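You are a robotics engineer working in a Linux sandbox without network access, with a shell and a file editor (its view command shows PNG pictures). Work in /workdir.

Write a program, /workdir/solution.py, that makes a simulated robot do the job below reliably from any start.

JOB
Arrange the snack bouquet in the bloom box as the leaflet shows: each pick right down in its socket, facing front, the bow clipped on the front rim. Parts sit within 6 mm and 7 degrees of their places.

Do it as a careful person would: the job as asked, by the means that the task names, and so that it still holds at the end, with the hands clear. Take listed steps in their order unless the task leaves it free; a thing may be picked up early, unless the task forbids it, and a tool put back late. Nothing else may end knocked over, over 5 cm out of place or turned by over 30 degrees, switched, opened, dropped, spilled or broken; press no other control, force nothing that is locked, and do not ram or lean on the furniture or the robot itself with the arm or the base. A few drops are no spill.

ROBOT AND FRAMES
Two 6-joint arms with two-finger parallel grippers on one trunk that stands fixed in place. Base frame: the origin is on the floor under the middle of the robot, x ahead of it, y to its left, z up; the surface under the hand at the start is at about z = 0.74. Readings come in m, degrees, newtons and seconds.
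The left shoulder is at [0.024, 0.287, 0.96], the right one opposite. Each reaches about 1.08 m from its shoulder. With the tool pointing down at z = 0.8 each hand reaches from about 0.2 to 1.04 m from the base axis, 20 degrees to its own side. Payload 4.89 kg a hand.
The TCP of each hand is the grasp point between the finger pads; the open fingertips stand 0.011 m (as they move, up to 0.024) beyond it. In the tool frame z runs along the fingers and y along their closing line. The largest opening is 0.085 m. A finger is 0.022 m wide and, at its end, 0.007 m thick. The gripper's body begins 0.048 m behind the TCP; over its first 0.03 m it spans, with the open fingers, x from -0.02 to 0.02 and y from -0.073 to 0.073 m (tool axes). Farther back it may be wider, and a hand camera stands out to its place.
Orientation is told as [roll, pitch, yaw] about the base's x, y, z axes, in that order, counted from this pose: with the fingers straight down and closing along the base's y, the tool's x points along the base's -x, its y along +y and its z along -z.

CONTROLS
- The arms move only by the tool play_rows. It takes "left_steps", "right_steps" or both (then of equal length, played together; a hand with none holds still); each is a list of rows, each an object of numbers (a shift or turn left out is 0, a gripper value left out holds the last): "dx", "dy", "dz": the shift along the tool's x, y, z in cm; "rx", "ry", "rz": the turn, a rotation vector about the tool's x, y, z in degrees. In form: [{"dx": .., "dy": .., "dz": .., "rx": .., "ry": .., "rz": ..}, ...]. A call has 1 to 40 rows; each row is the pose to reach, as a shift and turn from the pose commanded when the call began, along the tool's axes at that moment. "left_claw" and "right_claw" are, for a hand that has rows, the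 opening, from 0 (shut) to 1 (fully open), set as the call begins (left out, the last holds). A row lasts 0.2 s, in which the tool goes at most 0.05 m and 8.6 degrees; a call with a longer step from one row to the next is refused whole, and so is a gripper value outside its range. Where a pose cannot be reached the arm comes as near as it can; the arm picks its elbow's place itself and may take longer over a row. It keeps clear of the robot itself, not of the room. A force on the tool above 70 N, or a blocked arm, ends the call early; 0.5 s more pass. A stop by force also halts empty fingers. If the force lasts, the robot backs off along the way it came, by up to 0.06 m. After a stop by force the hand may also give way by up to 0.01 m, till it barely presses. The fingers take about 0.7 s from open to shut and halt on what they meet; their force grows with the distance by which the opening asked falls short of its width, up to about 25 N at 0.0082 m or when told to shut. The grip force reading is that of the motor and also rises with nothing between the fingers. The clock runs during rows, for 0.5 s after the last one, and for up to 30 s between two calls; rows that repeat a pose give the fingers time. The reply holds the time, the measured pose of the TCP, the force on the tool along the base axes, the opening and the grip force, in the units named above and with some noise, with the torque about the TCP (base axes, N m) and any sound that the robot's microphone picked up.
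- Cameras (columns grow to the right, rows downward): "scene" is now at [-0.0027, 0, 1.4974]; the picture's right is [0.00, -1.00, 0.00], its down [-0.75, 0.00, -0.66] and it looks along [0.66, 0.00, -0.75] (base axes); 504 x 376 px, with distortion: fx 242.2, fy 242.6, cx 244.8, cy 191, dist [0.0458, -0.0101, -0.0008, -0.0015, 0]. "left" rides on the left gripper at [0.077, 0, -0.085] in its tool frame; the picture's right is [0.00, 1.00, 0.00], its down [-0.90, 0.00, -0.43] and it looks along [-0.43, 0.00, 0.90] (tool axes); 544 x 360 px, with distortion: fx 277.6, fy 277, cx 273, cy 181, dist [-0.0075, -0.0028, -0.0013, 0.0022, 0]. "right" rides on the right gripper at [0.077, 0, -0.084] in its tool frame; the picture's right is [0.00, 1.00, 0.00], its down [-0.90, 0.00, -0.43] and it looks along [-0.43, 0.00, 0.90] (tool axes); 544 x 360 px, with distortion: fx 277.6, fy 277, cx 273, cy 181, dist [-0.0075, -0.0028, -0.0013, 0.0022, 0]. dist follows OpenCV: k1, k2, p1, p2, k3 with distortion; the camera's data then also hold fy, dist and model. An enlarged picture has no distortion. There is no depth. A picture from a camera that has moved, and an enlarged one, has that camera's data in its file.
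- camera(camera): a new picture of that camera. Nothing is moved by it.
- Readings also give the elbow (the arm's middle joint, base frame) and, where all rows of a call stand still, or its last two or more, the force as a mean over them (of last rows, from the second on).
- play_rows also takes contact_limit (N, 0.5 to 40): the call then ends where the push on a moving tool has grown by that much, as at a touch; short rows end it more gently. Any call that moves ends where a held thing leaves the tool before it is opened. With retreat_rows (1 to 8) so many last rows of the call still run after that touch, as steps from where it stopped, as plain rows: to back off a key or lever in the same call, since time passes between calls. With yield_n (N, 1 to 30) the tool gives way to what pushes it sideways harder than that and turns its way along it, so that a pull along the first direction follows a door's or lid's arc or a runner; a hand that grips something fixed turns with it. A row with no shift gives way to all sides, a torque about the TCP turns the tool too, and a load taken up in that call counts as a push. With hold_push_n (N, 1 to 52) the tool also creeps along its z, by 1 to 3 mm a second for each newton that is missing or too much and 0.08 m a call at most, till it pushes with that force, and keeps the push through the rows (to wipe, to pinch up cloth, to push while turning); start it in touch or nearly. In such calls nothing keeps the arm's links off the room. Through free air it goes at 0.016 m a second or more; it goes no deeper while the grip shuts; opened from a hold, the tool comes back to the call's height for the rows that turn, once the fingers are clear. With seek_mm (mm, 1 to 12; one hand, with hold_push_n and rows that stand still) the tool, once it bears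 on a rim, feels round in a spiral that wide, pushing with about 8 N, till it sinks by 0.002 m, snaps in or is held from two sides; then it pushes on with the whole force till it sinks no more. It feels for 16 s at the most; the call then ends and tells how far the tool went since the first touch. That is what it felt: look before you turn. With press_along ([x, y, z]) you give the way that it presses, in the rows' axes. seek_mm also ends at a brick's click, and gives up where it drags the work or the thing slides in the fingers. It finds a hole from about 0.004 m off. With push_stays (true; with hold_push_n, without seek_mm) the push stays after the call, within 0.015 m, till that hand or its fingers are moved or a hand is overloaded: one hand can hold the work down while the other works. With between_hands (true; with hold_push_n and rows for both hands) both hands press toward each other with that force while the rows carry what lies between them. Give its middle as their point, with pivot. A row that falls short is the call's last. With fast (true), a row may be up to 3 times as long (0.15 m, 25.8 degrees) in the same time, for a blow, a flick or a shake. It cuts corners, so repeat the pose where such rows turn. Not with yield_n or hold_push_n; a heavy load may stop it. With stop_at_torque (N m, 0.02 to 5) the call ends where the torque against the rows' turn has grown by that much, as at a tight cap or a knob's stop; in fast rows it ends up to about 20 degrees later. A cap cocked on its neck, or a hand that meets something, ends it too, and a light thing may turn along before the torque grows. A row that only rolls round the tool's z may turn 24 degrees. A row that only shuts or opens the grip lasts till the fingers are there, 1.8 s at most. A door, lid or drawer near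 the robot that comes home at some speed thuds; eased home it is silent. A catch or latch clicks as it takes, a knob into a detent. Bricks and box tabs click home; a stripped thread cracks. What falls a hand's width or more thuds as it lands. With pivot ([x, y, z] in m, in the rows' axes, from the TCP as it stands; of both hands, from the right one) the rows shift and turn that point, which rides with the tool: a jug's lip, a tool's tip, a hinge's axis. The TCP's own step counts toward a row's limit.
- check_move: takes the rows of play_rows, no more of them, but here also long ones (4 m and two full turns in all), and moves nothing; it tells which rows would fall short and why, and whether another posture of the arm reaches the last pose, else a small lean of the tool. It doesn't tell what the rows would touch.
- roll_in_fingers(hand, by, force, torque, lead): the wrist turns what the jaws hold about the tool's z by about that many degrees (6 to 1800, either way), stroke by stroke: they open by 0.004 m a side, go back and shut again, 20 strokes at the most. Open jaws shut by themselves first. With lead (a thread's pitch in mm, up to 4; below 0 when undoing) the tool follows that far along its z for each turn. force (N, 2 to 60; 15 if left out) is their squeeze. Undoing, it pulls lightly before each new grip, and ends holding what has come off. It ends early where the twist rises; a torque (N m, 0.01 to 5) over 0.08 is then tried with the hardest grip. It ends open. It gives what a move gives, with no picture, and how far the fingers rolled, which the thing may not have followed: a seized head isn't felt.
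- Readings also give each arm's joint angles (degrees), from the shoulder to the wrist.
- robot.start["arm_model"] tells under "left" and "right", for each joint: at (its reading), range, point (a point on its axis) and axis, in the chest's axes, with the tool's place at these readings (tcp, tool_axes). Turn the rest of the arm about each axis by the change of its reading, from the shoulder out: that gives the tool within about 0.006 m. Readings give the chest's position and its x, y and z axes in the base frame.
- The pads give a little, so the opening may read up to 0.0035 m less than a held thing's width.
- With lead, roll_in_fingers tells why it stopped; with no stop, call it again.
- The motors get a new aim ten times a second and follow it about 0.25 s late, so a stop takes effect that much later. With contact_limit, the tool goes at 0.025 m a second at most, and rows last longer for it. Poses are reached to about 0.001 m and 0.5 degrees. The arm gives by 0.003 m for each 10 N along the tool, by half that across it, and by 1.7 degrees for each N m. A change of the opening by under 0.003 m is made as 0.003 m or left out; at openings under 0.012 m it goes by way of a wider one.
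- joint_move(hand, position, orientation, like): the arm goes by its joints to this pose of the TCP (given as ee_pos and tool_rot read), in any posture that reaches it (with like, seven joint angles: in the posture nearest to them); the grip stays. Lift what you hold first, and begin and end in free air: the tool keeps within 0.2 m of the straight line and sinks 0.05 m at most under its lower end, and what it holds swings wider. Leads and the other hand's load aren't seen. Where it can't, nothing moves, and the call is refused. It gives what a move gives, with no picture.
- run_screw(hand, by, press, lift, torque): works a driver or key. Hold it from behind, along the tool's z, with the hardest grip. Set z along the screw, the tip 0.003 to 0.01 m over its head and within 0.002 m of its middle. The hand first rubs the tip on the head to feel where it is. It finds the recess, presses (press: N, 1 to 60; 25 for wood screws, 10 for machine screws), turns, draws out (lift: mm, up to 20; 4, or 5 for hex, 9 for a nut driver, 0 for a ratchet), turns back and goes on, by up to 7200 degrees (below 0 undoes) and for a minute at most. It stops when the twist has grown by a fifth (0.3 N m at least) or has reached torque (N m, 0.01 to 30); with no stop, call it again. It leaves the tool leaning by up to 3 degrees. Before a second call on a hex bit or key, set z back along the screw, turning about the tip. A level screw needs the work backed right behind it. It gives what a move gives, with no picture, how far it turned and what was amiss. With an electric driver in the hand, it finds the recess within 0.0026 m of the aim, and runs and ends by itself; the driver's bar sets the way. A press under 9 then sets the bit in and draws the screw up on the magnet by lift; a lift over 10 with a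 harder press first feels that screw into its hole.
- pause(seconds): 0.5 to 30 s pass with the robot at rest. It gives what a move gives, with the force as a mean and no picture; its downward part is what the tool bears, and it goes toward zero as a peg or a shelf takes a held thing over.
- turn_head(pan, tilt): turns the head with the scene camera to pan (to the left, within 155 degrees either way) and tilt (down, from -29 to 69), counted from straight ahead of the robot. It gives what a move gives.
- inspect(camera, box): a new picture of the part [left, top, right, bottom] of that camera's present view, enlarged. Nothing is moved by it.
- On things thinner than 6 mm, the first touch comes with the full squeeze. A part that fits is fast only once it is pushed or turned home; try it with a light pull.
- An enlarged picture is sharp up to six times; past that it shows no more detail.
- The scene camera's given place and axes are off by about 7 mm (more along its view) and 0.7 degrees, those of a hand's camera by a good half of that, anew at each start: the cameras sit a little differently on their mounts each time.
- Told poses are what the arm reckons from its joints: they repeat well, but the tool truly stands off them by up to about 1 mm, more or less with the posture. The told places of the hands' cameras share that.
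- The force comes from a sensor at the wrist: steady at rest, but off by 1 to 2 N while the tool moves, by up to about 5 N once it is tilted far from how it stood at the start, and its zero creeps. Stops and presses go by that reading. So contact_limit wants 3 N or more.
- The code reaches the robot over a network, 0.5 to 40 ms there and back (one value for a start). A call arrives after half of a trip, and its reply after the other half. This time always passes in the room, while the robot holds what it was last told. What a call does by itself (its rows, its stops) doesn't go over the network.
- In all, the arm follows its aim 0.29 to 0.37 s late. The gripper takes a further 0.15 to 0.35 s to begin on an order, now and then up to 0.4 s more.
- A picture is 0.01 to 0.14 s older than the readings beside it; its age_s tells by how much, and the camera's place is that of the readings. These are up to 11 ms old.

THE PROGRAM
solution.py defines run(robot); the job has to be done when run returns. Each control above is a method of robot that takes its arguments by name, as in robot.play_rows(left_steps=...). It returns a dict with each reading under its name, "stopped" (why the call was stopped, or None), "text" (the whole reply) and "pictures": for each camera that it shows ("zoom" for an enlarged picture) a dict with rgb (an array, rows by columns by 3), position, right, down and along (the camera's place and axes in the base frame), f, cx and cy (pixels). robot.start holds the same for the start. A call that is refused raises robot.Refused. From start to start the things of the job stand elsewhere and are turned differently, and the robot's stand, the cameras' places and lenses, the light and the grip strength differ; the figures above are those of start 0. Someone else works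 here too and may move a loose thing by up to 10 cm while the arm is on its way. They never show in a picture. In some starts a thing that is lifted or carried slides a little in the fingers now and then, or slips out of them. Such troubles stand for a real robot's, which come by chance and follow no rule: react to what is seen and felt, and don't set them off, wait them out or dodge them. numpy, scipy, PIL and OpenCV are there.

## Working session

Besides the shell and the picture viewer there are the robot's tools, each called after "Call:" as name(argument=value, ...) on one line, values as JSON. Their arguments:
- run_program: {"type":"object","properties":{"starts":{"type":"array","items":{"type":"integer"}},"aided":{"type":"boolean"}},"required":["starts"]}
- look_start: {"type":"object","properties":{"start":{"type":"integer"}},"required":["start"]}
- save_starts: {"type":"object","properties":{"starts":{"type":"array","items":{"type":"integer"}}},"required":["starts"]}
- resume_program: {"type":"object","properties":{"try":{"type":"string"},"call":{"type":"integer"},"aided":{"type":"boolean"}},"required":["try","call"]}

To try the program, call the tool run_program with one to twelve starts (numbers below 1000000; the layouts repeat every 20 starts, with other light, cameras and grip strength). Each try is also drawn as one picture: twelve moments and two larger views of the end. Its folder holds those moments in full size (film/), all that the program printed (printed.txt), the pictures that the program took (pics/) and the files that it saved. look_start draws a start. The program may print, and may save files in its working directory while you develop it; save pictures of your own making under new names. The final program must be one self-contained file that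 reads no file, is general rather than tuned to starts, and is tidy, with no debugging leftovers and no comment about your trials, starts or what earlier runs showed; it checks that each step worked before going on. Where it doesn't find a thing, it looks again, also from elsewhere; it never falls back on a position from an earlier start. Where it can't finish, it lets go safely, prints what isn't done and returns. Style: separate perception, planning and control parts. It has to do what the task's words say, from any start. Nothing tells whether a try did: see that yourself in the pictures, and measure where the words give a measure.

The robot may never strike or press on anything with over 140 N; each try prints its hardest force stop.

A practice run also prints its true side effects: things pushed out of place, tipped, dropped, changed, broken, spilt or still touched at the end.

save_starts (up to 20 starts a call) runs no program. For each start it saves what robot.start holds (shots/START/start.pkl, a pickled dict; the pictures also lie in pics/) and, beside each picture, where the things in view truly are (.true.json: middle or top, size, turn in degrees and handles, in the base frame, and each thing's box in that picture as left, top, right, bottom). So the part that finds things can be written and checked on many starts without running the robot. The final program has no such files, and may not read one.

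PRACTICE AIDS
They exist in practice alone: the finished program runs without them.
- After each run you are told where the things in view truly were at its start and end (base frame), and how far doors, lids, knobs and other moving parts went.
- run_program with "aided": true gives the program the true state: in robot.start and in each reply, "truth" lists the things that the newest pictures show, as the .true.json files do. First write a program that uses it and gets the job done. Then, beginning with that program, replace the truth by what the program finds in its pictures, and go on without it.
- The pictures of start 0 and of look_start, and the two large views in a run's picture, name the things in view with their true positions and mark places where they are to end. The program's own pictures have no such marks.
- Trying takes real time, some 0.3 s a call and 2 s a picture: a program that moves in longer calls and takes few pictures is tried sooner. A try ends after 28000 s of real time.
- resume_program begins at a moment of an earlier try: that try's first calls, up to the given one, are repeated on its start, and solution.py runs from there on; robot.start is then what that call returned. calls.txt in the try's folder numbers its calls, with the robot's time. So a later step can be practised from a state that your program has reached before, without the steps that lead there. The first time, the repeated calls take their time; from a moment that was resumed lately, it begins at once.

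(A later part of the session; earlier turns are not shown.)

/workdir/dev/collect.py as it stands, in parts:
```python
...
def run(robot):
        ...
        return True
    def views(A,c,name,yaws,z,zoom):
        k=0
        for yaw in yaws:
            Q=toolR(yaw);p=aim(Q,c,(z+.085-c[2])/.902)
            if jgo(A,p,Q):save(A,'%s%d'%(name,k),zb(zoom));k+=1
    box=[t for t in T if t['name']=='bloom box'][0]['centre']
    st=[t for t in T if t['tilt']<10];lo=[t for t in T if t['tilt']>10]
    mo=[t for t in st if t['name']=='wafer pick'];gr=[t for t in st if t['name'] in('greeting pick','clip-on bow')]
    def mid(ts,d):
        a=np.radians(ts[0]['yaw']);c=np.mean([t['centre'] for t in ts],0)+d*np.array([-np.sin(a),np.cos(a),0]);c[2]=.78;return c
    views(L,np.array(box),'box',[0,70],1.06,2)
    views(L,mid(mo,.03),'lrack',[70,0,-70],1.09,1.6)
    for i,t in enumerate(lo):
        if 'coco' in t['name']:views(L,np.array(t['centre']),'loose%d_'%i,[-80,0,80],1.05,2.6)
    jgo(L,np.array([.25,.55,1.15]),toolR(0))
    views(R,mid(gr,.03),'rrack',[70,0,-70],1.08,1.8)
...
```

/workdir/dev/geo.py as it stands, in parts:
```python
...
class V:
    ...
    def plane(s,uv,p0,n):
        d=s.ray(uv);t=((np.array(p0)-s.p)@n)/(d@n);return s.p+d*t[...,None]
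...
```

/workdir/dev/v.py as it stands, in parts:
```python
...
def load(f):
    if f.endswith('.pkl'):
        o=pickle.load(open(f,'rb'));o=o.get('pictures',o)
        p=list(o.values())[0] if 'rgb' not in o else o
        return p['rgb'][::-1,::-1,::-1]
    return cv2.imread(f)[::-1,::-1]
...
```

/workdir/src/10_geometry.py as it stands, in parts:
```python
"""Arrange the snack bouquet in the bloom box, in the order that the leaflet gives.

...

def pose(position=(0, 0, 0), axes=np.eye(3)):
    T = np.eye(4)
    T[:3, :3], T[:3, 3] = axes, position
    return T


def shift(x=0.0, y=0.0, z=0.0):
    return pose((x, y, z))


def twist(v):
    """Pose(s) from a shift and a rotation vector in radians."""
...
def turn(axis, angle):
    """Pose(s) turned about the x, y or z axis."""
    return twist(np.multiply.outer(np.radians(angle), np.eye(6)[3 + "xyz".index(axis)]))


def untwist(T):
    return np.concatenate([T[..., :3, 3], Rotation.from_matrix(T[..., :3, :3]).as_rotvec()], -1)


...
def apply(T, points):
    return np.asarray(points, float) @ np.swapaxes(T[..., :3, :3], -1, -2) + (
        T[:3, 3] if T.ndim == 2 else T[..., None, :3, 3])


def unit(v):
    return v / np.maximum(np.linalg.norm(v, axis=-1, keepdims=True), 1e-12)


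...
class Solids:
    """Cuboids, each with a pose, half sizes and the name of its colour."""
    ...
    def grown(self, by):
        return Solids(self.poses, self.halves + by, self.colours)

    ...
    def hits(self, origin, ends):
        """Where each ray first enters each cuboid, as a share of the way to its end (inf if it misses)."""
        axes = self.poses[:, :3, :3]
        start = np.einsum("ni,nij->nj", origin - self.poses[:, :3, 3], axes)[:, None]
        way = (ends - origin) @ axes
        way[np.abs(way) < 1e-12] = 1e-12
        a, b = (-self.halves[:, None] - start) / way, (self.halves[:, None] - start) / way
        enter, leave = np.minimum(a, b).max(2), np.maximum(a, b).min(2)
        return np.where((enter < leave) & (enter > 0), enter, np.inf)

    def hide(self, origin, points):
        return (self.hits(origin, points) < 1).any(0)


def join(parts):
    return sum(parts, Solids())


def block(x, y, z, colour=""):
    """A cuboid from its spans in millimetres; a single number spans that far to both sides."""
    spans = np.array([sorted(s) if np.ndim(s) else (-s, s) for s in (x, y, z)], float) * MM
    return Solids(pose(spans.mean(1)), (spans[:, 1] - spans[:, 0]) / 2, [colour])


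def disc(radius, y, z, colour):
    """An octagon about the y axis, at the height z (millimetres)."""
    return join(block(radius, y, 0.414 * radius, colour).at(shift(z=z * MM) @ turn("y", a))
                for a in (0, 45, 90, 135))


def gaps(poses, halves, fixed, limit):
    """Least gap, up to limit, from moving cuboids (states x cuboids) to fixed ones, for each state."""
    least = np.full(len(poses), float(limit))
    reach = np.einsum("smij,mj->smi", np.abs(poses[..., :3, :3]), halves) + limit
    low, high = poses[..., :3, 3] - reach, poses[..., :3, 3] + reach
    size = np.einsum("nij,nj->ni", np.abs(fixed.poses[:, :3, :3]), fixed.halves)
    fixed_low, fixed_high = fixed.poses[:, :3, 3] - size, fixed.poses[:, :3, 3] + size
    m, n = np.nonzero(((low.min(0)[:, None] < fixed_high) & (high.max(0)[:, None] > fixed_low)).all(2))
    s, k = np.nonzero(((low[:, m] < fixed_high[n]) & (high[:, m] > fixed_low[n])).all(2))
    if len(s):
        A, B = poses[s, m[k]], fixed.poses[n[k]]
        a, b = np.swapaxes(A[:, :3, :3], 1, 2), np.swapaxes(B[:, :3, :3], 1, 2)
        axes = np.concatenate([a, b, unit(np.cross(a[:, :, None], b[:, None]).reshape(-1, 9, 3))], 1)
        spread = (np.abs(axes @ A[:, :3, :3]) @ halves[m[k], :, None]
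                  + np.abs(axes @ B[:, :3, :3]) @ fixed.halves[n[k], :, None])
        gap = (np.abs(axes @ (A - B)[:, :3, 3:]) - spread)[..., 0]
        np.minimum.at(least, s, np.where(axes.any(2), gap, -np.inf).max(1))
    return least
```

View /workdir/v.png

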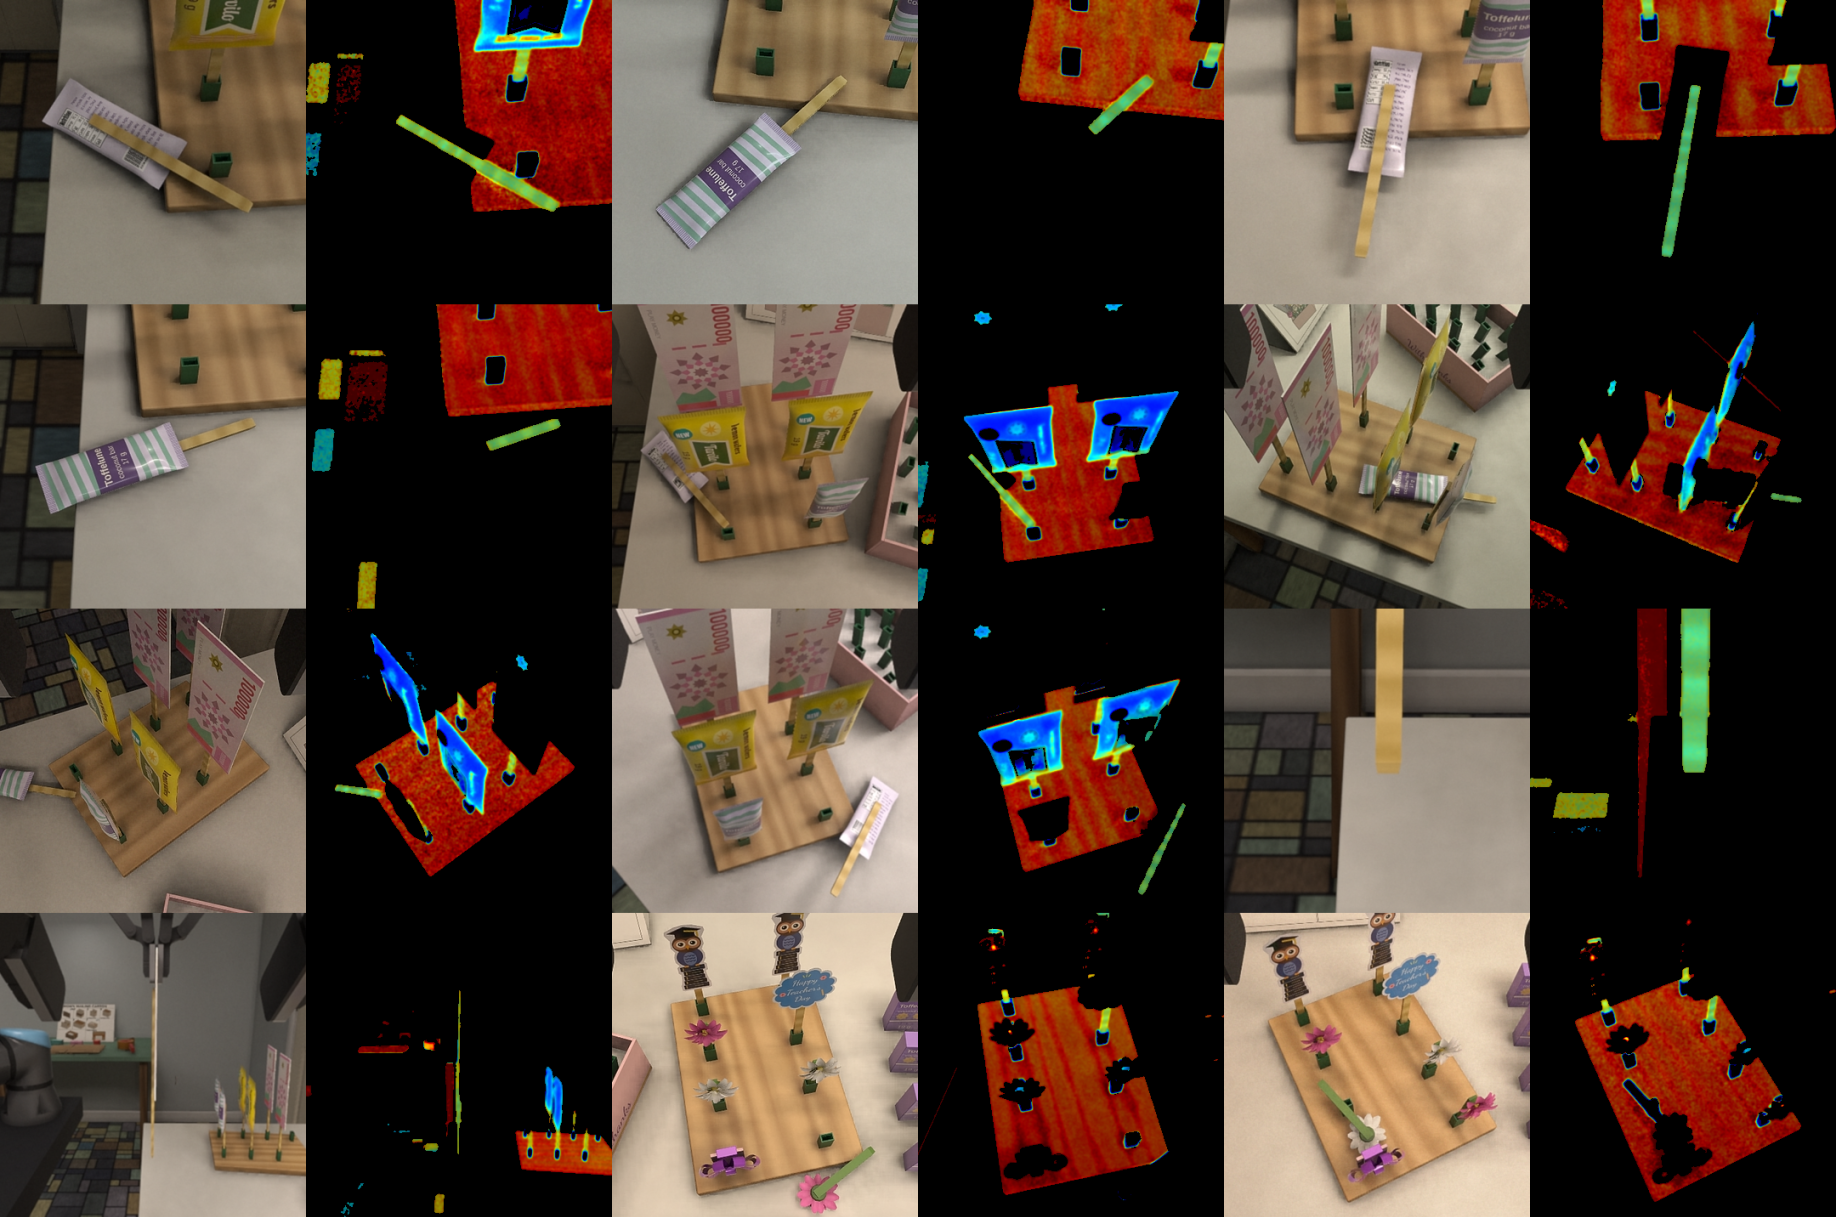

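```bash
cd /workdir; cat > src/20_models.py <<'E'


# ======================================================================================
# Models: the things of the job and the robot (their figures are in millimetres)
# ======================================================================================

TABLE = 0.74
SOCKET_DEPTH = 27.6 * MM


def spots(x, y, z):
    return np.array(list(itertools.product(np.atleast_1d(x), np.atleast_1d(y), np.atleast_1d(z))), float) * MM


def ring(x, y, z):
    """Points round a level rectangle."""
    along = np.linspace(-0.8, 0.8, 5)
    return np.concatenate([spots(x * along, (-y, y), z), spots((-x, x), y * along, z)])


@dataclass(frozen=True, eq=False)
class Model:
    """A pattern is a list of (colour, whether it is wanted there, points)."""
    name: str
    solids: Solids
    pattern: list


@dataclass(frozen=True, eq=False)
class Pick(Model):
    """A pick's origin is its tip; z runs to its head and its front looks along -y."""
    colour: str        # of the stick
    bare: float        # length of the stick below the head
    lying: tuple       # patterns: face up, face down
    hold: np.ndarray   # the point of the head that comes between the pads
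    thickness: float   # of the head in the grip
    opening: float     # of the fingers on their way to it


def make_pick(name, colour, head, face, colours, bare, stick, hold, thickness, opening):
    solids = block(3.5, 1.2, (0, 2), colour) + block(4, 1.5, (2, stick), colour) + head
    shaft = np.linspace(4, bare - 4, 6)
    pattern = [(colour, True, spots((-1.5, 1.5), 0, shaft)), (colour, False, spots((-8, 8), 0, shaft)),
               (colour, False, spots((-2, 2), 0, (-5, -8, -11)))]
    behind = spots(0, 0, np.linspace(bare + 4, stick - 3, 6))
    lying = tuple(pattern + [(colour, down, behind), (colours[down], True, face)] for down in (False, True))
    return Pick(name, solids, pattern, colour, bare * MM, lying, np.array([0, *hold]) * MM, thickness * MM,
                opening * MM)


def make_daisy(name, petals):
    face = spots((-12, 12), -9, (62, 70, 78))
    return make_pick(name, "stem", disc(21, (-14.5, -1.5), 70, ""), np.vstack([face, spots((-5, 5), -9, 84)]),
                     (petals, petals), 49, 73, (-4, 70), 7, 36)


PINK_DAISY, WHITE_DAISY = make_daisy("pink daisy", "petal"), make_daisy("white daisy", "plain")
OWL = make_pick("owl", "stick", block(17.5, (-2.5, -1.5), (50, 144)), spots((-9, 9), -2, (65, 90, 115, 130)),
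                ("any", "plain"), 50, 105, (-2, 127), 1, 22)
GREETING = make_pick("greeting", "stick", disc(29.5, (-2.5, -1.5), 103, ""), spots((-16, 16), -2, (90, 103, 116)),
                     ("blue", "plain"), 73, 115, (-0.5, 117), 4, 22)
COCONUT = make_pick("coconut", "stick", block(19, (-12.5, -1.5), (57, 162)),
                    spots((-13, 13), -7, np.linspace(66, 154, 6)), ("wrapper", "wrapper"), 57, 128, (-5.5, 137), 14, 34)
WAFER = make_pick("wafer", "stick", block(32, (-12.5, -1.5), (68, 185)), spots((-25, 25), -7, (80, 105, 150, 172)),
                  ("yellow", "yellow"), 68, 145, (-7, 172), 11, 28)
MONEY = make_pick("money", "stick", block(32.5, (-2.5, -1.5), (84, 236)), spots((-20, 20), -2, (100, 140, 180, 220)),
                  ("note", "plain"), 84, 198, (-2, 217), 1, 22)

# The bow's origin lies in its clip's slot, where the rim ends up.
BOW = Model("bow", block(28.5, (-16, -4), (-22, 7)) + block(11, (-3.5, -1.9), (-24, 2), "clip")
            + block(11, (1.9, 3.9), (-15, 2), "clip") + block(11, (-3.5, 3.9), (0, 2), "clip"),
            [("clip", True, spots((-20, -8, 0, 8, 20), -10, (-8, -2)))])


def socket_at(x, row, lean):
    return shift(x * MM, (26 * row - 39) * MM, 37.7 * MM) @ turn("y", np.sign(x) * lean)


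# The leaflet's steps: which pick goes where in the box, whose front looks along -y.
LEAFLET = [
    [(PINK_DAISY, socket_at(-58, 0, 20)), (WHITE_DAISY, socket_at(-20, 0, 6)),
     (WHITE_DAISY, socket_at(20, 0, 6)), (PINK_DAISY, socket_at(58, 0, 20))],
    [(OWL, socket_at(-45, 1, 16)), (GREETING, socket_at(0, 1, 0)), (OWL, socket_at(45, 1, 16))],
    [(COCONUT, socket_at(-66, 2, 24)), (COCONUT, socket_at(66, 2, 24)),
     (WAFER, socket_at(-24, 2, 9)), (WAFER, socket_at(24, 2, 9))],
    [(MONEY, socket_at(-46, 3, 18)), (MONEY, socket_at(0, 3, 0)), (MONEY, socket_at(46, 3, 18))],
    [(BOW, shift(0, -54.5 * MM, 68 * MM))],
]
SOCKETS = [seat for step in LEAFLET[:-1] for _, seat in step]
BOX = Model(
    "bloom box",
    join(block(95, (53 * s, 56 * s), (35, 68), "box") + block((92 * s, 95 * s), 53, (35, 68), "box") for s in (-1, 1))
    + block(95, 56, (0, 34.9), "box") + block(92, 53, (34, 35))
    + join(block(6.3, 3.75, (-2, 27.6), "socket").at(seat) for seat in SOCKETS),
    [("socket", True, np.concatenate([apply(seat, spots(0, 0, (16, 24))) for seat in SOCKETS])),
     ("box", True, ring(93.5, 54.5, 60)), ("box", False, ring(70, 35, 66)), ("box", False, ring(112, 73, 0))])


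def make_rack(name, columns):
    """A rack, and what stands in it from front to back in its left and right column."""
    places = [(kind, shift(x * MM, (60 * row - 90) * MM, (49 if kind is BOW else 16) * MM))
              for x, column in zip((-48, 48), columns) for row, kind in enumerate(column)]
    sockets = [seat for kind, seat in places if kind is not BOW]
    solids = block(70, 120, (0, 13), "wood") + join(block(6.3, 3.75, (-3, 20), "socket").at(s) for s in sockets)
    pattern = [("wood", True, np.concatenate([ring(62, 110, 13), spots((-20, 20), (-60, 0, 60), 13)])),
               ("wood", False, ring(84, 134, 6)),
               ("socket", True, np.concatenate([apply(seat, spots(0, 0, (4, 14))) for seat in sockets]))]
    return Model(name, solids, pattern), places


RACKS = [make_rack("flower rack", [(BOW, WHITE_DAISY, PINK_DAISY, OWL), (PINK_DAISY, WHITE_DAISY, GREETING, OWL)]),
         make_rack("snack rack", [(COCONUT, WAFER, MONEY, MONEY), (COCONUT, WAFER, MONEY)])]

FULL_GAP = 0.085
DOWN = turn("y", 180)
CAMERA = shift(0.0775, 0, -0.085) @ turn("y", -25.6) @ turn("z", 90)


def fingertip(gap):
    """How far the fingertips stand beyond the TCP."""
    return (np.sqrt(57.15 ** 2 - (gap / MM / 2 - 5) ** 2) - 32) * MM


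def link(start, end, width, thickness):
    """A bar between two points of the tool's y-z plane."""
    dy, dz = np.subtract(end, start)
    bar = block(width, thickness, (0, np.hypot(dy, dz) + thickness))
    return bar.at(shift(0, start[0] * MM, start[1] * MM) @ turn("x", np.degrees(np.arctan2(-dy, dz))))


def gripper(gap):
    pad, tip = gap / MM / 2, fingertip(gap) / MM
    knuckle = np.interp(pad, (0, 15, 42.5), (56, 61, 65)), np.interp(pad, (0, 15, 42.5), (-62, -69, -85))
    finger = (block(11, (pad, pad + 7), (tip - 8, tip)) + block(11, (pad, pad + 11), (tip - 22, tip - 8))
              + block(12, (pad, pad + 15), (tip - 48, tip - 22)) + link(knuckle, (pad + 22, tip - 46), 14, 7)
              + link((12.7, -77), (pad + 7.7, tip - 46), 19.5, 6) + link((31, -88), knuckle, 14, 8))
    return (finger + finger.at(turn("z", 180)) + block(20, 44, (-101, -48)) + block(42, 42, (-300, -101))
            + block((-55, -30), 18, (-121, -84)) + block((66, 100), 15, (-116, -82)) + block((37, 70), 8, (-130, -100)))


class Arm:
    """The kinematics of one arm."""
    UPPER, LOWER, INSET, WRIST, HAND = 0.425, 0.392, 0.134, 0.1, 0.242
    LOW, HIGH = np.array([-120, -45, 14, -50, 20, -170]), np.array([120, 105, 150, 200, 160, 170])

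    def __init__(self, side):
        self.sign = 1 if side == "left" else -1
        self.base = shift(0.06, 0.42 * self.sign, 0.96)
        inward = -self.sign
        self.links = (block(62, (70 * inward, 205 * inward), (-62, 487)) + block(48, 55, (-55, 435))
                      + block(42, (-55 * inward, 90 * inward), 42) + block((-55, 60), 42, 42))

    def frames(self, q):
        """Poses of the four links and of the tool."""
        q, g = np.moveaxis(q, -1, 0), self.sign
        upper = self.base @ turn("z", -g * q[0]) @ turn("y", q[1])
        lower = upper @ shift(z=self.UPPER) @ turn("y", q[2])
        first = lower @ shift(z=self.LOWER) @ turn("y", -q[3])
        second = first @ shift(y=-g * self.INSET)
        tool = second @ shift(self.WRIST) @ turn("x", g * (q[4] - 90)) @ turn("z", g * q[5]) @ DOWN @ shift(z=self.HAND)
        return np.stack([upper, lower, first, second, tool], -3)

    def tool(self, q):
        return self.frames(q)[..., -1, :, :]

    def joints(self, T):
        """Joint angles for tool poses, elbow up; nan where they are out of reach."""
        g, x, z = self.sign, T[..., :3, 0], T[..., :3, 2]
        wrist = T[..., :3, 3] - self.HAND * z - self.base[:3, 3]
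        with np.errstate(invalid="ignore"):
            heading = (np.arctan2(wrist[..., 1], wrist[..., 0])
                       + g * np.arcsin(self.INSET / np.hypot(wrist[..., 0], wrist[..., 1])))
            c, s = np.cos(heading), np.sin(heading)
            pitch = np.arctan2(-z[..., 0] * c - z[..., 1] * s, -z[..., 2])
            w = np.stack([np.cos(pitch) * c, np.cos(pitch) * s, -np.sin(pitch)], -1)
            wrist = wrist - self.WRIST * w
            u, v = wrist[..., 0] * c + wrist[..., 1] * s, wrist[..., 2]
            elbow = np.arccos((u * u + v * v - self.UPPER ** 2 - self.LOWER ** 2) / (2 * self.UPPER * self.LOWER))
            shoulder = np.arctan2(u, v) - np.arctan2(self.LOWER * np.sin(elbow), self.UPPER + self.LOWER * np.cos(elbow))
            sway = np.arccos(g * (z[..., 0] * s - z[..., 1] * c))
            roll = np.arctan2(g * (x * np.cross(z, w)).sum(-1), -(x * w).sum(-1))
        return np.degrees(np.stack([-g * heading, shoulder, elbow, shoulder + elbow - pitch, sway, roll], -1))

    def allows(self, q):
        return ((q >= self.LOW) & (q <= self.HIGH)).all(-1)


class Thing:
    """A model at its place: on the table, or riding on a carrier (a rack, the box or a hand)."""

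    def __init__(self, model, local, carrier=None):
        self.model, self.local, self.carrier = model, local, carrier

    @property
    def pose(self):
        return self.local if self.carrier is None else self.carrier.pose @ self.local

    def solids(self):
        return self.model.solids.at(self.pose)

    def pass_to(self, carrier):
        self.local, self.carrier = self.pose if carrier is None else inv(carrier.pose) @ self.pose, carrier
E
cat > src/30_perception.py <<'E'


# ======================================================================================
# Perception
# ======================================================================================

# Each colour is one or more ranges: middle hue, its spread, least and most saturation, least brightness.
COLOURS = {
    "socket": [(203, 36, 0.16, 9, 0)], "stem": [(248, 22, 0.3, 9, 0)], "yellow": [(272, 12, 0.6, 9, 0)],
    "stick": [(287, 10, 0.25, 1.1, 0.15)], "wood": [(306, 15, 0.22, 1.0, 0.1)], "box": [(12, 34, 0.11, 0.6, 0.1)],
    "petal": [(27, 24, 0.35, 9, 0.1)], "note": [(35, 45, 0.07, 0.6, 0.2)], "clip": [(56, 20, 0.4, 9, 0)],
    "blue": [(147, 30, 0.25, 9, 0.1)], "wrapper": [(60, 45, 0.055, 9, 0.15), (200, 40, 0.07, 0.4, 0.4)],
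    "plain": [(0, 999, 0, 0.16, 0.35)], "any": [(0, 999, 0, 9, 0)],
}
CORNERS = np.array(list(itertools.product((-1, 1), repeat=3)), float)
LEVEL = np.array([1, 1, 0, 0, 0, 1.0])
RANDOM = np.random.default_rng(0)


def spread_of(distance, angle):
    return np.concatenate([np.broadcast_to(distance, 3), np.radians(np.broadcast_to(angle, 3))])


def ramp(value, zero, one):
    return np.clip((value - zero) / (one - zero + 1e-9), 0, 1)


def sample(image, pixels):
    """The image at pixels (rows x columns x 2), and 0 outside it."""
    return np.concatenate([cv2.remap(image, part.astype(np.float32), None, cv2.INTER_LINEAR)
                           for part in np.array_split(pixels, 1 + len(pixels) // 30000)])


def white_of(rgb):
    """The colour that the brighter grey parts of a picture have, or None."""
    pixels = cv2.blur(rgb, (3, 3))[::3, ::3].reshape(-1, 3) + 8.0
    grey = pixels[(np.abs(np.log(pixels / pixels[:, 1:2])).max(1) < 0.22) & (pixels[:, 1] > 70) & (pixels.max(1) < 258)]
    if len(grey) < 0.1 * len(pixels):
        return None
    return np.median(grey[grey[:, 1] >= np.percentile(grey[:, 1], 40)], 0)


class Camera:
    """What is learnt about a camera: how it sits on its mount, and its colour cast."""

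    def __init__(self):
        self.mount, self.casts = np.eye(4), []

    def balanced(self, rgb):
        white = white_of(rgb)
        if white is not None:
            self.casts.append(white / white[1])
        cast = np.median(self.casts, 0) if self.casts else np.ones(3)
        return ((rgb + 8.0) / cast / (190 if white is None else white[1])).astype(np.float32)


class View:
    """An undistorted picture, with the camera's pose and the solids that may stand in its way."""

    def __init__(self, picture, camera, known, slack=0.4 * MM):
        axes = Rotation.from_matrix(np.column_stack([picture[k] for k in ("right", "down", "along")])).as_matrix()
        self.told, self.camera, self.known, self.slack = pose(picture["position"], axes), camera, known, slack
        self.f, self.centre = picture["f"], np.array([picture["cx"], picture["cy"]])
        self.image = cv2.GaussianBlur(camera.balanced(picture["rgb"]), (0, 0), 0.8)
        red, blue = (np.log(self.image[..., k] / self.image[..., 1]) for k in (0, 2))
        self.hue, self.saturation = np.degrees(np.arctan2(blue, red)), np.hypot(red, blue)
        self.maps = {}
        self.free = self.outside(known)

    @property
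    def pose(self):
        return self.told @ self.camera.mount

    def pixels(self, local):
        """Where points of the camera's frame show."""
        return np.clip(self.f * local[..., :2] / np.maximum(local[..., 2:], 1e-4) + self.centre, -9e3, 9e3)

    def project(self, points):
        return self.pixels(apply(inv(self.pose), points))

    def outside(self, solids):
        """A map that is 1 where none of the solids shows."""
        free = np.ones(self.hue.shape, np.float32)
        for corners in apply(inv(self.pose) @ solids.poses, CORNERS * solids.halves[:, None]):
            if corners[:, 2].min() > 0.004:
                cv2.fillConvexPoly(free, cv2.convexHull(np.round(self.pixels(corners)).astype(np.int32)), 0)
        return free

    def colour(self, name):
        if name not in self.maps:
            self.maps[name] = np.max([
                ramp(np.abs((self.hue - hue + 180) % 360 - 180), spread, 0.55 * spread)
                * ramp(self.saturation, 0.8 * least - 1e-3, 1.2 * least) * ramp(self.saturation, 1.15 * most, 0.85 * most)
                * ramp(self.image.max(2), 0.8 * bright, 1.2 * bright)
                for hue, spread, least, most, bright in COLOURS[name]], 0).astype(np.float32)
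        return self.maps[name]

    def evidence(self, name, blur):
        """Two channels, blurred by so many pixels: the colour where the view is free, and where it is free."""
        key = name, int(np.ceil(blur))
        if key not in self.maps:
            self.maps[key] = cv2.GaussianBlur(np.dstack([self.colour(name) * self.free, self.free]), (0, 0), key[1])
        return self.maps[key]


def likeness(views, pattern, poses, blur):
    """From 0 to 1, how well the pictures show the pattern at each of the poses."""
    cameras = [(inv(view.pose) @ poses).astype(np.float32) for view in views]
    score = np.ones(len(poses))
    for name, wanted, points in pattern:
        total = 0
        for view, T in zip(views, cameras):
            image = view.evidence(name, blur * view.f / max(np.median(T[:, 2, 3]), 0.1))
            total = total + sample(image, view.pixels(apply(T, points))).sum(1)
        found, seen = total.T
        doubt = 0.1 * len(points) * len(views)
        score *= 0.03 + 0.97 * ((found if wanted else seen - found) + (0.1 if wanted else 0.7) * doubt) / (seen + doubt)
    return score


def search(views, pattern, guesses, spread, keep=24):
    """The best pose and its likeness: the best guesses are shaken, by less and less."""
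    blur = spread[0] / 2
    scores = np.concatenate([likeness(views, pattern, part, blur)
                             for part in np.array_split(guesses, 1 + len(guesses) // 20000)])
    best, middle = guesses[np.argsort(-scores)[:keep]], pose(np.concatenate([p for _, _, p in pattern]).mean(0))
    for scale in (1, 0.8, 0.6, 0.4, 0.25, 0.15):
        steps = RANDOM.normal(size=(len(best), 2400 // len(best), 6)) * spread * scale
        steps[:, 0] = 0
        tries = best[:, None] @ middle @ twist(steps) @ inv(middle)
        scores = likeness(views, pattern, tries.reshape(-1, 4, 4), blur * scale).reshape(tries.shape[:2])
        order = np.argsort(-scores.max(1))[:max(3, 2 * len(best) // 3)]
        best = tries[order, scores.argmax(1)[order]]
    return best[0], scores.max()


def edge_points(solids, step):
    """Points on the coloured cuboids' edges: place, direction, the normals of both faces, and the cuboid."""
    rows = []
    for index in np.flatnonzero(solids.colours != ""):
        T, half = solids.poses[index], solids.halves[index]
        for a, sign_b, sign_c in itertools.product(range(3), (-1, 1), (-1, 1)):
            b, c, n = (a + 1) % 3, (a + 2) % 3, int(np.clip(2 * half[a] / step, 1, 30))
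            along, one, other = T[:3, a], sign_b * T[:3, b], sign_c * T[:3, c]
            rows += [(T[:3, 3] + half[b] * one + half[c] * other + t * half[a] * along, along, one, other, index)
                     for t in (2 * np.arange(n) + 1) / n - 1]
    return [np.array(column) for column in zip(*rows)]


def outline(solids, edges, others, eye):
    """Those edge points that part their colour from another one, with the directions across the edge."""
    points, along, one, other, index = edges
    rays = points - eye
    turning = ((one * rays).sum(1) < 0) != ((other * rays).sum(1) < 0)
    across = unit(np.cross(along, rays))
    across *= np.sign((across * (one + other)).sum(1, keepdims=True))
    points, across, index = points[turning], across[turning], index[turning]
    inner, outer = solids.hits(eye, points - 0.1 * MM * across), solids.hits(eye, points + 1.2 * MM * across)
    ours = (inner.argmin(0) == index) & ((solids.colours[outer.argmin(0)] != solids.colours[index])
                                         | np.isinf(outer.min(0)))
    points, across, index = points[ours], across[ours], index[ours]
    seen = ~others.hide(eye, points)
    return points[seen], across[seen], solids.colours[index[seen]]


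def match_edges(view, local, across, colours, reach):
    """For outline points in the camera's frame: the edge's normal and its offset in pixels (nan if there is none)."""
    pixels = view.pixels(local)
    normals = unit(view.pixels(local + 1e-4 * across) - pixels)
    span = int(np.ceil(2 * reach)) + 8
    t = np.arange(-span, span + 1) / 2
    lines = pixels[:, None] + normals[:, None] * t[:, None]
    colour = np.zeros(lines.shape[:2])
    for name in set(colours):
        colour[colours == name] = sample(view.colour(name), lines[colours == name])
    profile = sample(view.image, lines)
    slope = np.linalg.norm(profile[:, 2:] - profile[:, :-2], axis=2)
    before, here, after = slope[:, 6:-8], slope[:, 7:-7], slope[:, 8:-6]
    n = here.shape[1]
    contrast = np.max([colour[:, k:k + n] for k in (3, 5)], 0) - np.mean([colour[:, k:k + n] for k in (14, 16)], 0)
    peak = (here >= before) & (here > after) & (contrast > 0.3) & (here > 0.008)
    score = peak * contrast * np.sqrt(here) * np.exp(-0.7 * (t[8:-8] / reach) ** 2)
    at = np.arange(len(local)), score.argmax(1)
    offset = t[8:-8][at[1]] + 0.25 * (before - after)[at] / np.minimum((before + after - 2 * here)[at], -1e-9)
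    return normals, np.where(score[at] > 0, offset, np.nan)


@dataclass
class Fit:
    pose: np.ndarray
    mount: np.ndarray    # correction of the camera's mount
    share: float         # of the visible outline that the pictures bear out
    count: int           # of the points that they bear out
    doubt: np.ndarray    # standard deviations of the pose


def fit(views, solids, guess, spread, reach, mount_spread=np.zeros(6), step=3 * MM):
    """Lay the solids' outline on the pictures' edges, looking for them within reach of the guess."""
    edges = edge_points(solids, step)
    sigma = np.concatenate([spread, mount_spread, np.repeat([view.slack for view in views], 3)])
    state = np.zeros(len(sigma))
    for width in np.geomspace(reach, 0.6 * MM, 7):
        T, normal, gradient = guess @ twist(sigma[:6] * state[:6]), np.eye(len(sigma)), -state
        visible = count = 0
        for k, view in enumerate(views):
            own = slice(12 + 3 * k, 15 + 3 * k)
            camera = inv(T) @ view.pose @ twist(sigma[6:12] * state[6:12]) @ pose(sigma[own] * state[own])
            points, across, colours = outline(solids, edges, view.known.at(inv(T)), camera[:3, 3])
            local = apply(inv(camera), points)
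            pixels = view.pixels(local)
            inside = ((pixels > 6) & (pixels < np.array(view.hue.shape[::-1]) - 7)).all(1)
            if not inside.any():
                continue
            points, local, colours = points[inside], local[inside], colours[inside]
            window = np.clip(width * view.f / np.median(local[:, 2]), 1.5, 40)
            normals, offset = match_edges(view, local, across[inside] @ camera[:3, :3], colours, 1.5 * window)
            pull = np.column_stack([normals, -(normals * local[:, :2]).sum(1) / local[:, 2]]) * view.f / local[:, 2:]
            turned = pull @ camera[:3, :3].T
            J = np.zeros((len(points), len(sigma)))
            J[:, :12], J[:, own] = np.hstack([turned, np.cross(points, turned), -pull, -np.cross(local, pull)]), -pull
            J *= sigma
            weight = np.nan_to_num(1 / (1 + (offset / window) ** 2) ** 2) / max(1.0, window / 3) ** 2
            normal += J.T @ (weight[:, None] * J)
            gradient = gradient + J.T @ (weight * np.nan_to_num(offset))
            visible, count = visible + len(points), count + int((np.abs(offset) < window).sum())
        state = state + np.linalg.solve(normal, gradient)
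    doubt = sigma[:6] * np.sqrt(np.diag(np.linalg.inv(normal))[:6])
    return Fit(guess @ twist(sigma[:6] * state[:6]), twist(sigma[6:12] * state[6:12]), count / max(visible, 1), count, doubt)
E
cat > dev/lib.py <<'E'
import glob,pickle,time,sys
_src=''.join(open(f).read() for f in sorted(glob.glob('/workdir/src/*.py')))
open('/tmp/_all.py','w').write(_src)
exec(compile(_src,'/tmp/_all.py','exec'))
np.set_printoptions(precision=2,suppress=True,linewidth=170)
def rpy(p,r): return pose(p,Rotation.from_euler('xyz',r,degrees=True).as_matrix())@DOWN
def ld(f,cam=None,known=None):
    p=pickle.load(open(f,'rb'));k=Solids() if known is None else known
    if 'ee' in p:k=k+gripper(p['gap']).grown(.001).at(rpy(p['ee'],p['rot']))
    v=View(p,cam or Camera(),k);v.raw=p;return v
def draw(v,solids,T=np.eye(4),im=None,sc=2,col=(255,255,0),step=1.5*MM):
    if im is None:im=cv2.resize(np.clip(v.image*180,0,255).astype(np.uint8)[:,:,::-1],None,fx=sc,fy=sc,interpolation=cv2.INTER_CUBIC)
    s=solids.at(T);s=Solids(s.poses,s.halves,np.where(s.colours=='','x',s.colours))
    P,_,_=outline(s,edge_points(s,step),Solids(),v.pose[:3,3]);P=P[apply(inv(v.pose),P)[:,2]>.01]
    for u in (v.project(P)+.5)*sc-.5:cv2.circle(im,(int(round(u[0])),int(round(u[1]))),0 if sc<2 else 1,col,-1)
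    return im
def mont(ims,cols,out='/workdir/v.png',sc=1,rot=True):
    ims=[i[::-1,::-1] if rot else i for i in ims]
    h=max(i.shape[0] for i in ims);w=max(i.shape[1] for i in ims)
    ims=[cv2.copyMakeBorder(np.ascontiguousarray(i),0,h-i.shape[0],0,w-i.shape[1],0) for i in ims]
    while len(ims)%cols: ims.append(np.zeros_like(ims[0]))
    m=np.vstack([np.hstack(ims[i:i+cols]) for i in range(0,len(ims),cols)])
    if sc!=1:m=cv2.resize(m,None,fx=sc,fy=sc,interpolation=cv2.INTER_CUBIC if sc>1 else cv2.INTER_AREA)
    cv2.imwrite(out,m)
def yaw(T): return np.degrees(np.arctan2(T[1,0],T[0,0]))
def tbox(truth):
    t=[t for t in truth if t['name']=='bloom box'][0];return shift(*t['centre'][:2],TABLE)@turn('z',t['yaw'])
def track(truth,i):
    if i==0:t=[t for t in truth if t['name']=='greeting pick'][0];return shift(*t['centre'][:2],TABLE)@turn('z',t['yaw'])@shift(-.048,-.03)
    w=[t for t in truth if t['name']=='wafer pick'];return shift(*np.mean([t['centre'][:2] for t in w],0),TABLE)@turn('z',w[0]['yaw'])@shift(0,.039)
E
cat > /tmp/t1.py <<'E'
import sys;sys.path.insert(0,'/workdir/dev')
from lib import *
for sd in('left','right'):
    A=Arm(sd)
    fs=[f for f in sorted(glob.glob('/workdir/runs/005_start4/box*.pkl')) if pickle.load(open(f,'rb'))['side']==sd]
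    cam=Camera();vs=[ld(f,cam) for f in fs]
    p=vs[1].raw;T=rpy(p['ee'],p['rot']);q=np.delete(p['read'][sd+'_joint angles'],2);print(A.joints(T)-q,untwist(inv(A.tool(q))@T)*1000,untwist(inv(T@CAMERA)@vs[1].told)*1000)
    B=tbox(pickle.load(open('/workdir/shots/4/start.pkl','rb')).get('truth') or __import__('json').load(open('/workdir/shots/4/pics/000_scene.true.json'))['things'])
    for sub in (vs,vs[::2],vs[1::2],vs[::3]):
        t=time.time();F=fit(sub,BOX.solids,B,spread_of(.01,3)*LEVEL,.008,spread_of(.005,.5));print(sd,len(sub),untwist(inv(B)@F.pose)*1000,untwist(F.mount)*1000,round(F.share,2),F.count,round(time.time()-t,1))
    cam.mount=F.mount
    for v in vs[:12]:
        G=fit([v],BOX.solids,F.pose@shift(.002,.002),spread_of(.01,3)*LEVEL,.004);print('  ',untwist(inv(F.pose)@G.pose)[[0,1,5]]*1000,round(G.share,2),end='')
    print()
mont([draw(v,BOX.solids,F.pose) for v in vs[:4]],2,sc=.8)
E
python3 /tmp/t1.py
```

```text
[ 0.01 -0.07  0.11  0.09  0.04  0.05] [ 0.31  0.18 -0.12 -0.35 -1.   -0.7 ] [ 0.09  0.1   0.31  2.22 -0.74 -0.03]
left 12 [-0.26  0.22  0.    0.    0.   -9.73] [ 1.5  -0.49 -2.27  4.15  0.17  2.18] 0.85 6245 0.9
left 6 [ -0.29   0.22   0.     0.     0.   -10.81] [ 1.55 -0.98 -2.21  2.28  0.08  3.37] 0.83 3052 0.3
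left 6 [-0.3   0.23  0.    0.    0.   -9.61] [ 1.46 -0.01 -2.37  5.98  0.31  1.87] 0.86 3199 0.3
left 4 [ -0.12   0.12   0.     0.     0.   -11.54] [ 1.2   0.36 -2.64  6.66  1.47  4.69] 0.84 2156 0.2
   [-0.14  0.29 -0.35] 0.86   [-0.24  0.33 -0.65] 0.9   [-0.4   0.08 -0.2 ] 0.9   [-0.15  0.09  0.16] 0.86   [-0.4   0.1  -1.02] 0.79   [-0.15 -0.07 -0.89] 0.84   [ 0.42 -0.26  0.22] 0.83   [-0.08  0.43 -1.23] 0.86   [-0.29  0.2   0.23] 0.81   [-0.12 -0.1   0.12] 0.83   [ 0.31  0.03 -1.12] 0.78   [-0.22  0.08 -1.52] 0.91
[-0.03  0.09 -0.01  0.01 -0.04 -0.03] [-0.14 -0.12  1.13 -0.01  1.46 -0.09] [-0.21  0.17 -0.39  1.06 -0.13 -0.95]
right 12 [ -0.3   -0.34   0.     0.     0.   -14.  ] [ 5.79  5.05 -9.99  9.99  0.04  6.25] 0.82 6317 0.9
right 6 [ -0.19  -0.17   0.     0.     0.   -13.99] [  6.08   5.25 -10.18  10.43  -0.61   6.34] 0.83 3171 0.3
right 6 [ -0.44  -0.48   0.     0.     0.   -14.17] [ 5.55  4.99 -9.84  9.77  0.53  6.3 ] 0.81 3133 0.3
right 4 [ -0.18  -0.1    0.     0.     0.   -15.4 ] [  6.09   4.54 -10.24   8.84  -0.84   7.42] 0.82 2113 0.2
   [ 0.2   0.18 -0.2 ] 0.88   [-0.27 -0.98 -0.29] 0.88   [-0.32 -0.25  0.09] 0.88   [ 0.06 -0.47 -0.53] 0.84   [ 0.8  -0.14 -0.41] 0.86   [-0.42 -0.64 -0.26] 0.77   [-0.04  0.23 -0.08] 0.78   [ 0.   -0.1  -0.13] 0.8   [-0.05 -0.08  0.91] 0.78   [-0.22  0.08  1.15] 0.78   [-0.25 -0.12  0.79] 0.77   [-0.09 -0.03  0.7 ] 0.79
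```

```bash
cd /workdir; cat > dev/geofit.py <<'E'
from lib import *
from scipy.optimize import least_squares
def geofit(make,p0,sig,sets,iters=3,reach=.003,cams=None):
    """sets: list of dict(views,T,spread); each view has camera; cameras are calibrated jointly"""
    p=np.array(p0,float);cams=list({id(v.camera):v.camera for s in sets for v in s['views']}.values())
    for it in range(iters):
        S=make(p);E=edge_points(S,3*MM);obs=[]
        for si,s in enumerate(sets):
            for v in s['views']:
                if it==0 and 'fitted' not in s: pass
                sl=getattr(v,'off',np.zeros(3));cam=inv(s['T'])@v.pose@pose(sl)
                P,A,C=outline(S,E,v.known.at(inv(s['T'])),cam[:3,3]);L=apply(inv(cam),P);px=v.pixels(L)
                ok=((px>6)&(px<np.array(v.hue.shape[::-1])-7)).all(1);P,A,C,L,px=P[ok],A[ok],C[ok],L[ok],px[ok]
                if len(P)<10:continue
                n,o=match_edges(v,L,A@cam[:3,:3],C,max(2,(reach if it==0 else .0015)*v.f/np.median(L[:,2])));ok=np.isfinite(o)
                P=P[ok];idx=np.array([E[4][np.argmin(((E[0]-q)**2).sum(1))] for q in P])
                U=np.einsum('ni,nij->nj',P-S.poses[idx,:3,3],S.poses[idx,:3,:3])/S.halves[idx]
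                obs.append((si,v,idx,U,n[ok],(px[ok]+n[ok]*o[ok,None])))
        npar=len(p);ns=len(sets);nc=len(cams)
        def unpack(x):
            return x[:npar],x[npar:npar+6*ns].reshape(-1,6),x[npar+6*ns:npar+6*ns+6*nc].reshape(-1,6),x[npar+6*ns+6*nc:].reshape(-1,3)
        def res(x,raw=False):
            a,b,c,d=unpack(x);S=make(p+a*sig);out=[]
            for k,(si,v,idx,U,n,tg) in enumerate(obs):
                ci=cams.index(v.camera);cam=inv(sets[si]['T']@twist(b[si]*spread_of(.01,3)*LEVEL))@v.told@twist(untwist(v.camera.mount)+c[ci]*spread_of(.004,.4))@pose(d[k]*.0004)
                P=S.poses[idx,:3,3]+np.einsum('nij,nj->ni',S.poses[idx,:3,:3],U*S.halves[idx]);out.append(((v.pixels(apply(inv(cam),P))-tg)*n).sum(1))
            r=np.concatenate(out)
            if raw:return r
            return np.r_[np.sign(r)*np.sqrt(np.log1p((r/.6)**2))*.6,x]
        x=np.zeros(npar+6*ns+6*nc+3*len(obs));R=least_squares(res,x,max_nfev=8);a,b,c,d=unpack(R.x)
        print(it,'med',np.median(abs(res(R.x,True))).round(3),p+a*sig);p=p+a*sig
        for s,bb in zip(sets,b):s['T']=s['T']@twist(bb*spread_of(.01,3)*LEVEL)
        for cm,cc in zip(cams,c):cm.mount=twist(untwist(cm.mount)+cc*spread_of(.004,.4))
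        for o,dd in zip(obs,d):o[1].off=dd*.0004
    for cm in cams:print(untwist(cm.mount)*1000)
    return p
E
cat > /tmp/t2.py <<'E'
import sys;sys.path.insert(0,'/workdir/dev')
from geofit import *
import json
B=tbox(json.load(open('/workdir/shots/4/pics/000_scene.true.json'))['things']);allv=[]
for sd in('left','right'):
    fs=[f for f in sorted(glob.glob('/workdir/runs/005_start4/box*.pkl')) if pickle.load(open(f,'rb'))['side']==sd]
    cam=Camera();vs=[ld(f,cam) for f in fs];F=fit(vs,BOX.solids,B,spread_of(.01,3)*LEVEL,.008,spread_of(.005,.5));cam.mount=F.mount;allv+=vs
def make(p):
    X,Y,H,W,F,sx,sy,L,z0,pitch,b0=p
    return (join(block(X,((Y-W)*s,Y*s),(F,H),"box")+block(((X-W)*s,X*s),Y-W,(F,H),"box") for s in(-1,1))+block(X,Y,(b0,F-.1),"box")+block(X-W,Y-W,(F-1,F))
      +join(block(sx,sy,(-2,L),"socket").at(shift(0,seat[1,3]*(pitch/26-1),(z0-37.7)*MM)@seat) for seat in SOCKETS))
geofit(make,[95,56,68,3,35,6.3,3.75,27.6,37.7,26,0],np.array([1,1,1,1,2,1,1,2,2,.3,1]),[dict(views=allv,T=F.pose)])
E
time python3 /tmp/t2.py
```

```text
0 med 0.268 [95.49 56.22 66.6   2.77 34.2   6.39  3.68 28.7  35.53 26.18  4.91]
1 med 0.231 [95.76 56.39 66.86  2.85 34.52  6.4   3.73 29.19 35.25 26.25  5.55]
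2 med 0.225 [95.9  56.48 67.01  2.87 34.66  6.41  3.74 29.5  35.09 26.28  5.54]
[ 1.69 -1.58 -4.39  1.46 -0.38  2.28]
[  5.06   3.2  -12.56   5.22   1.82   2.41]
real	0m21.557s
user	0m28.693s
sys	0m0.483s
```

```bash
cd /workdir; cat >> /tmp/t2.py <<'E'
E
sed -i 's/^geofit(make.*/sets=[dict(views=allv,T=F.pose)];p=geofit(make,[95,56,68,3,35,6.3,3.75,27.6,37.7,26,0],np.array([.001,.001,.001,1,2,1,1,2,2,.001,1]),sets)\nmont([draw(v,make(p),sets[0]["T"]@np.eye(4),sc=2,step=3*MM) for v in (allv[1],allv[6],allv[9],allv[20])],2,sc=.85)/' /tmp/t2.py; python3 /tmp/t2.py
```

```text
0 med 0.275 [95.   56.   68.    2.8  35.87  6.36  3.68 27.85 37.78 26.    6.6 ]
1 med 0.242 [95.   56.   68.    2.85 35.98  6.37  3.7  27.8  37.76 26.    7.23]
2 med 0.246 [95.   56.   68.    2.85 35.98  6.37  3.7  27.8  37.76 26.    7.23]
[ 1.59 -1.3  -2.79  1.55 -0.09  1.66]
[  5.14   3.43 -10.41   5.34   1.95   1.76]
```

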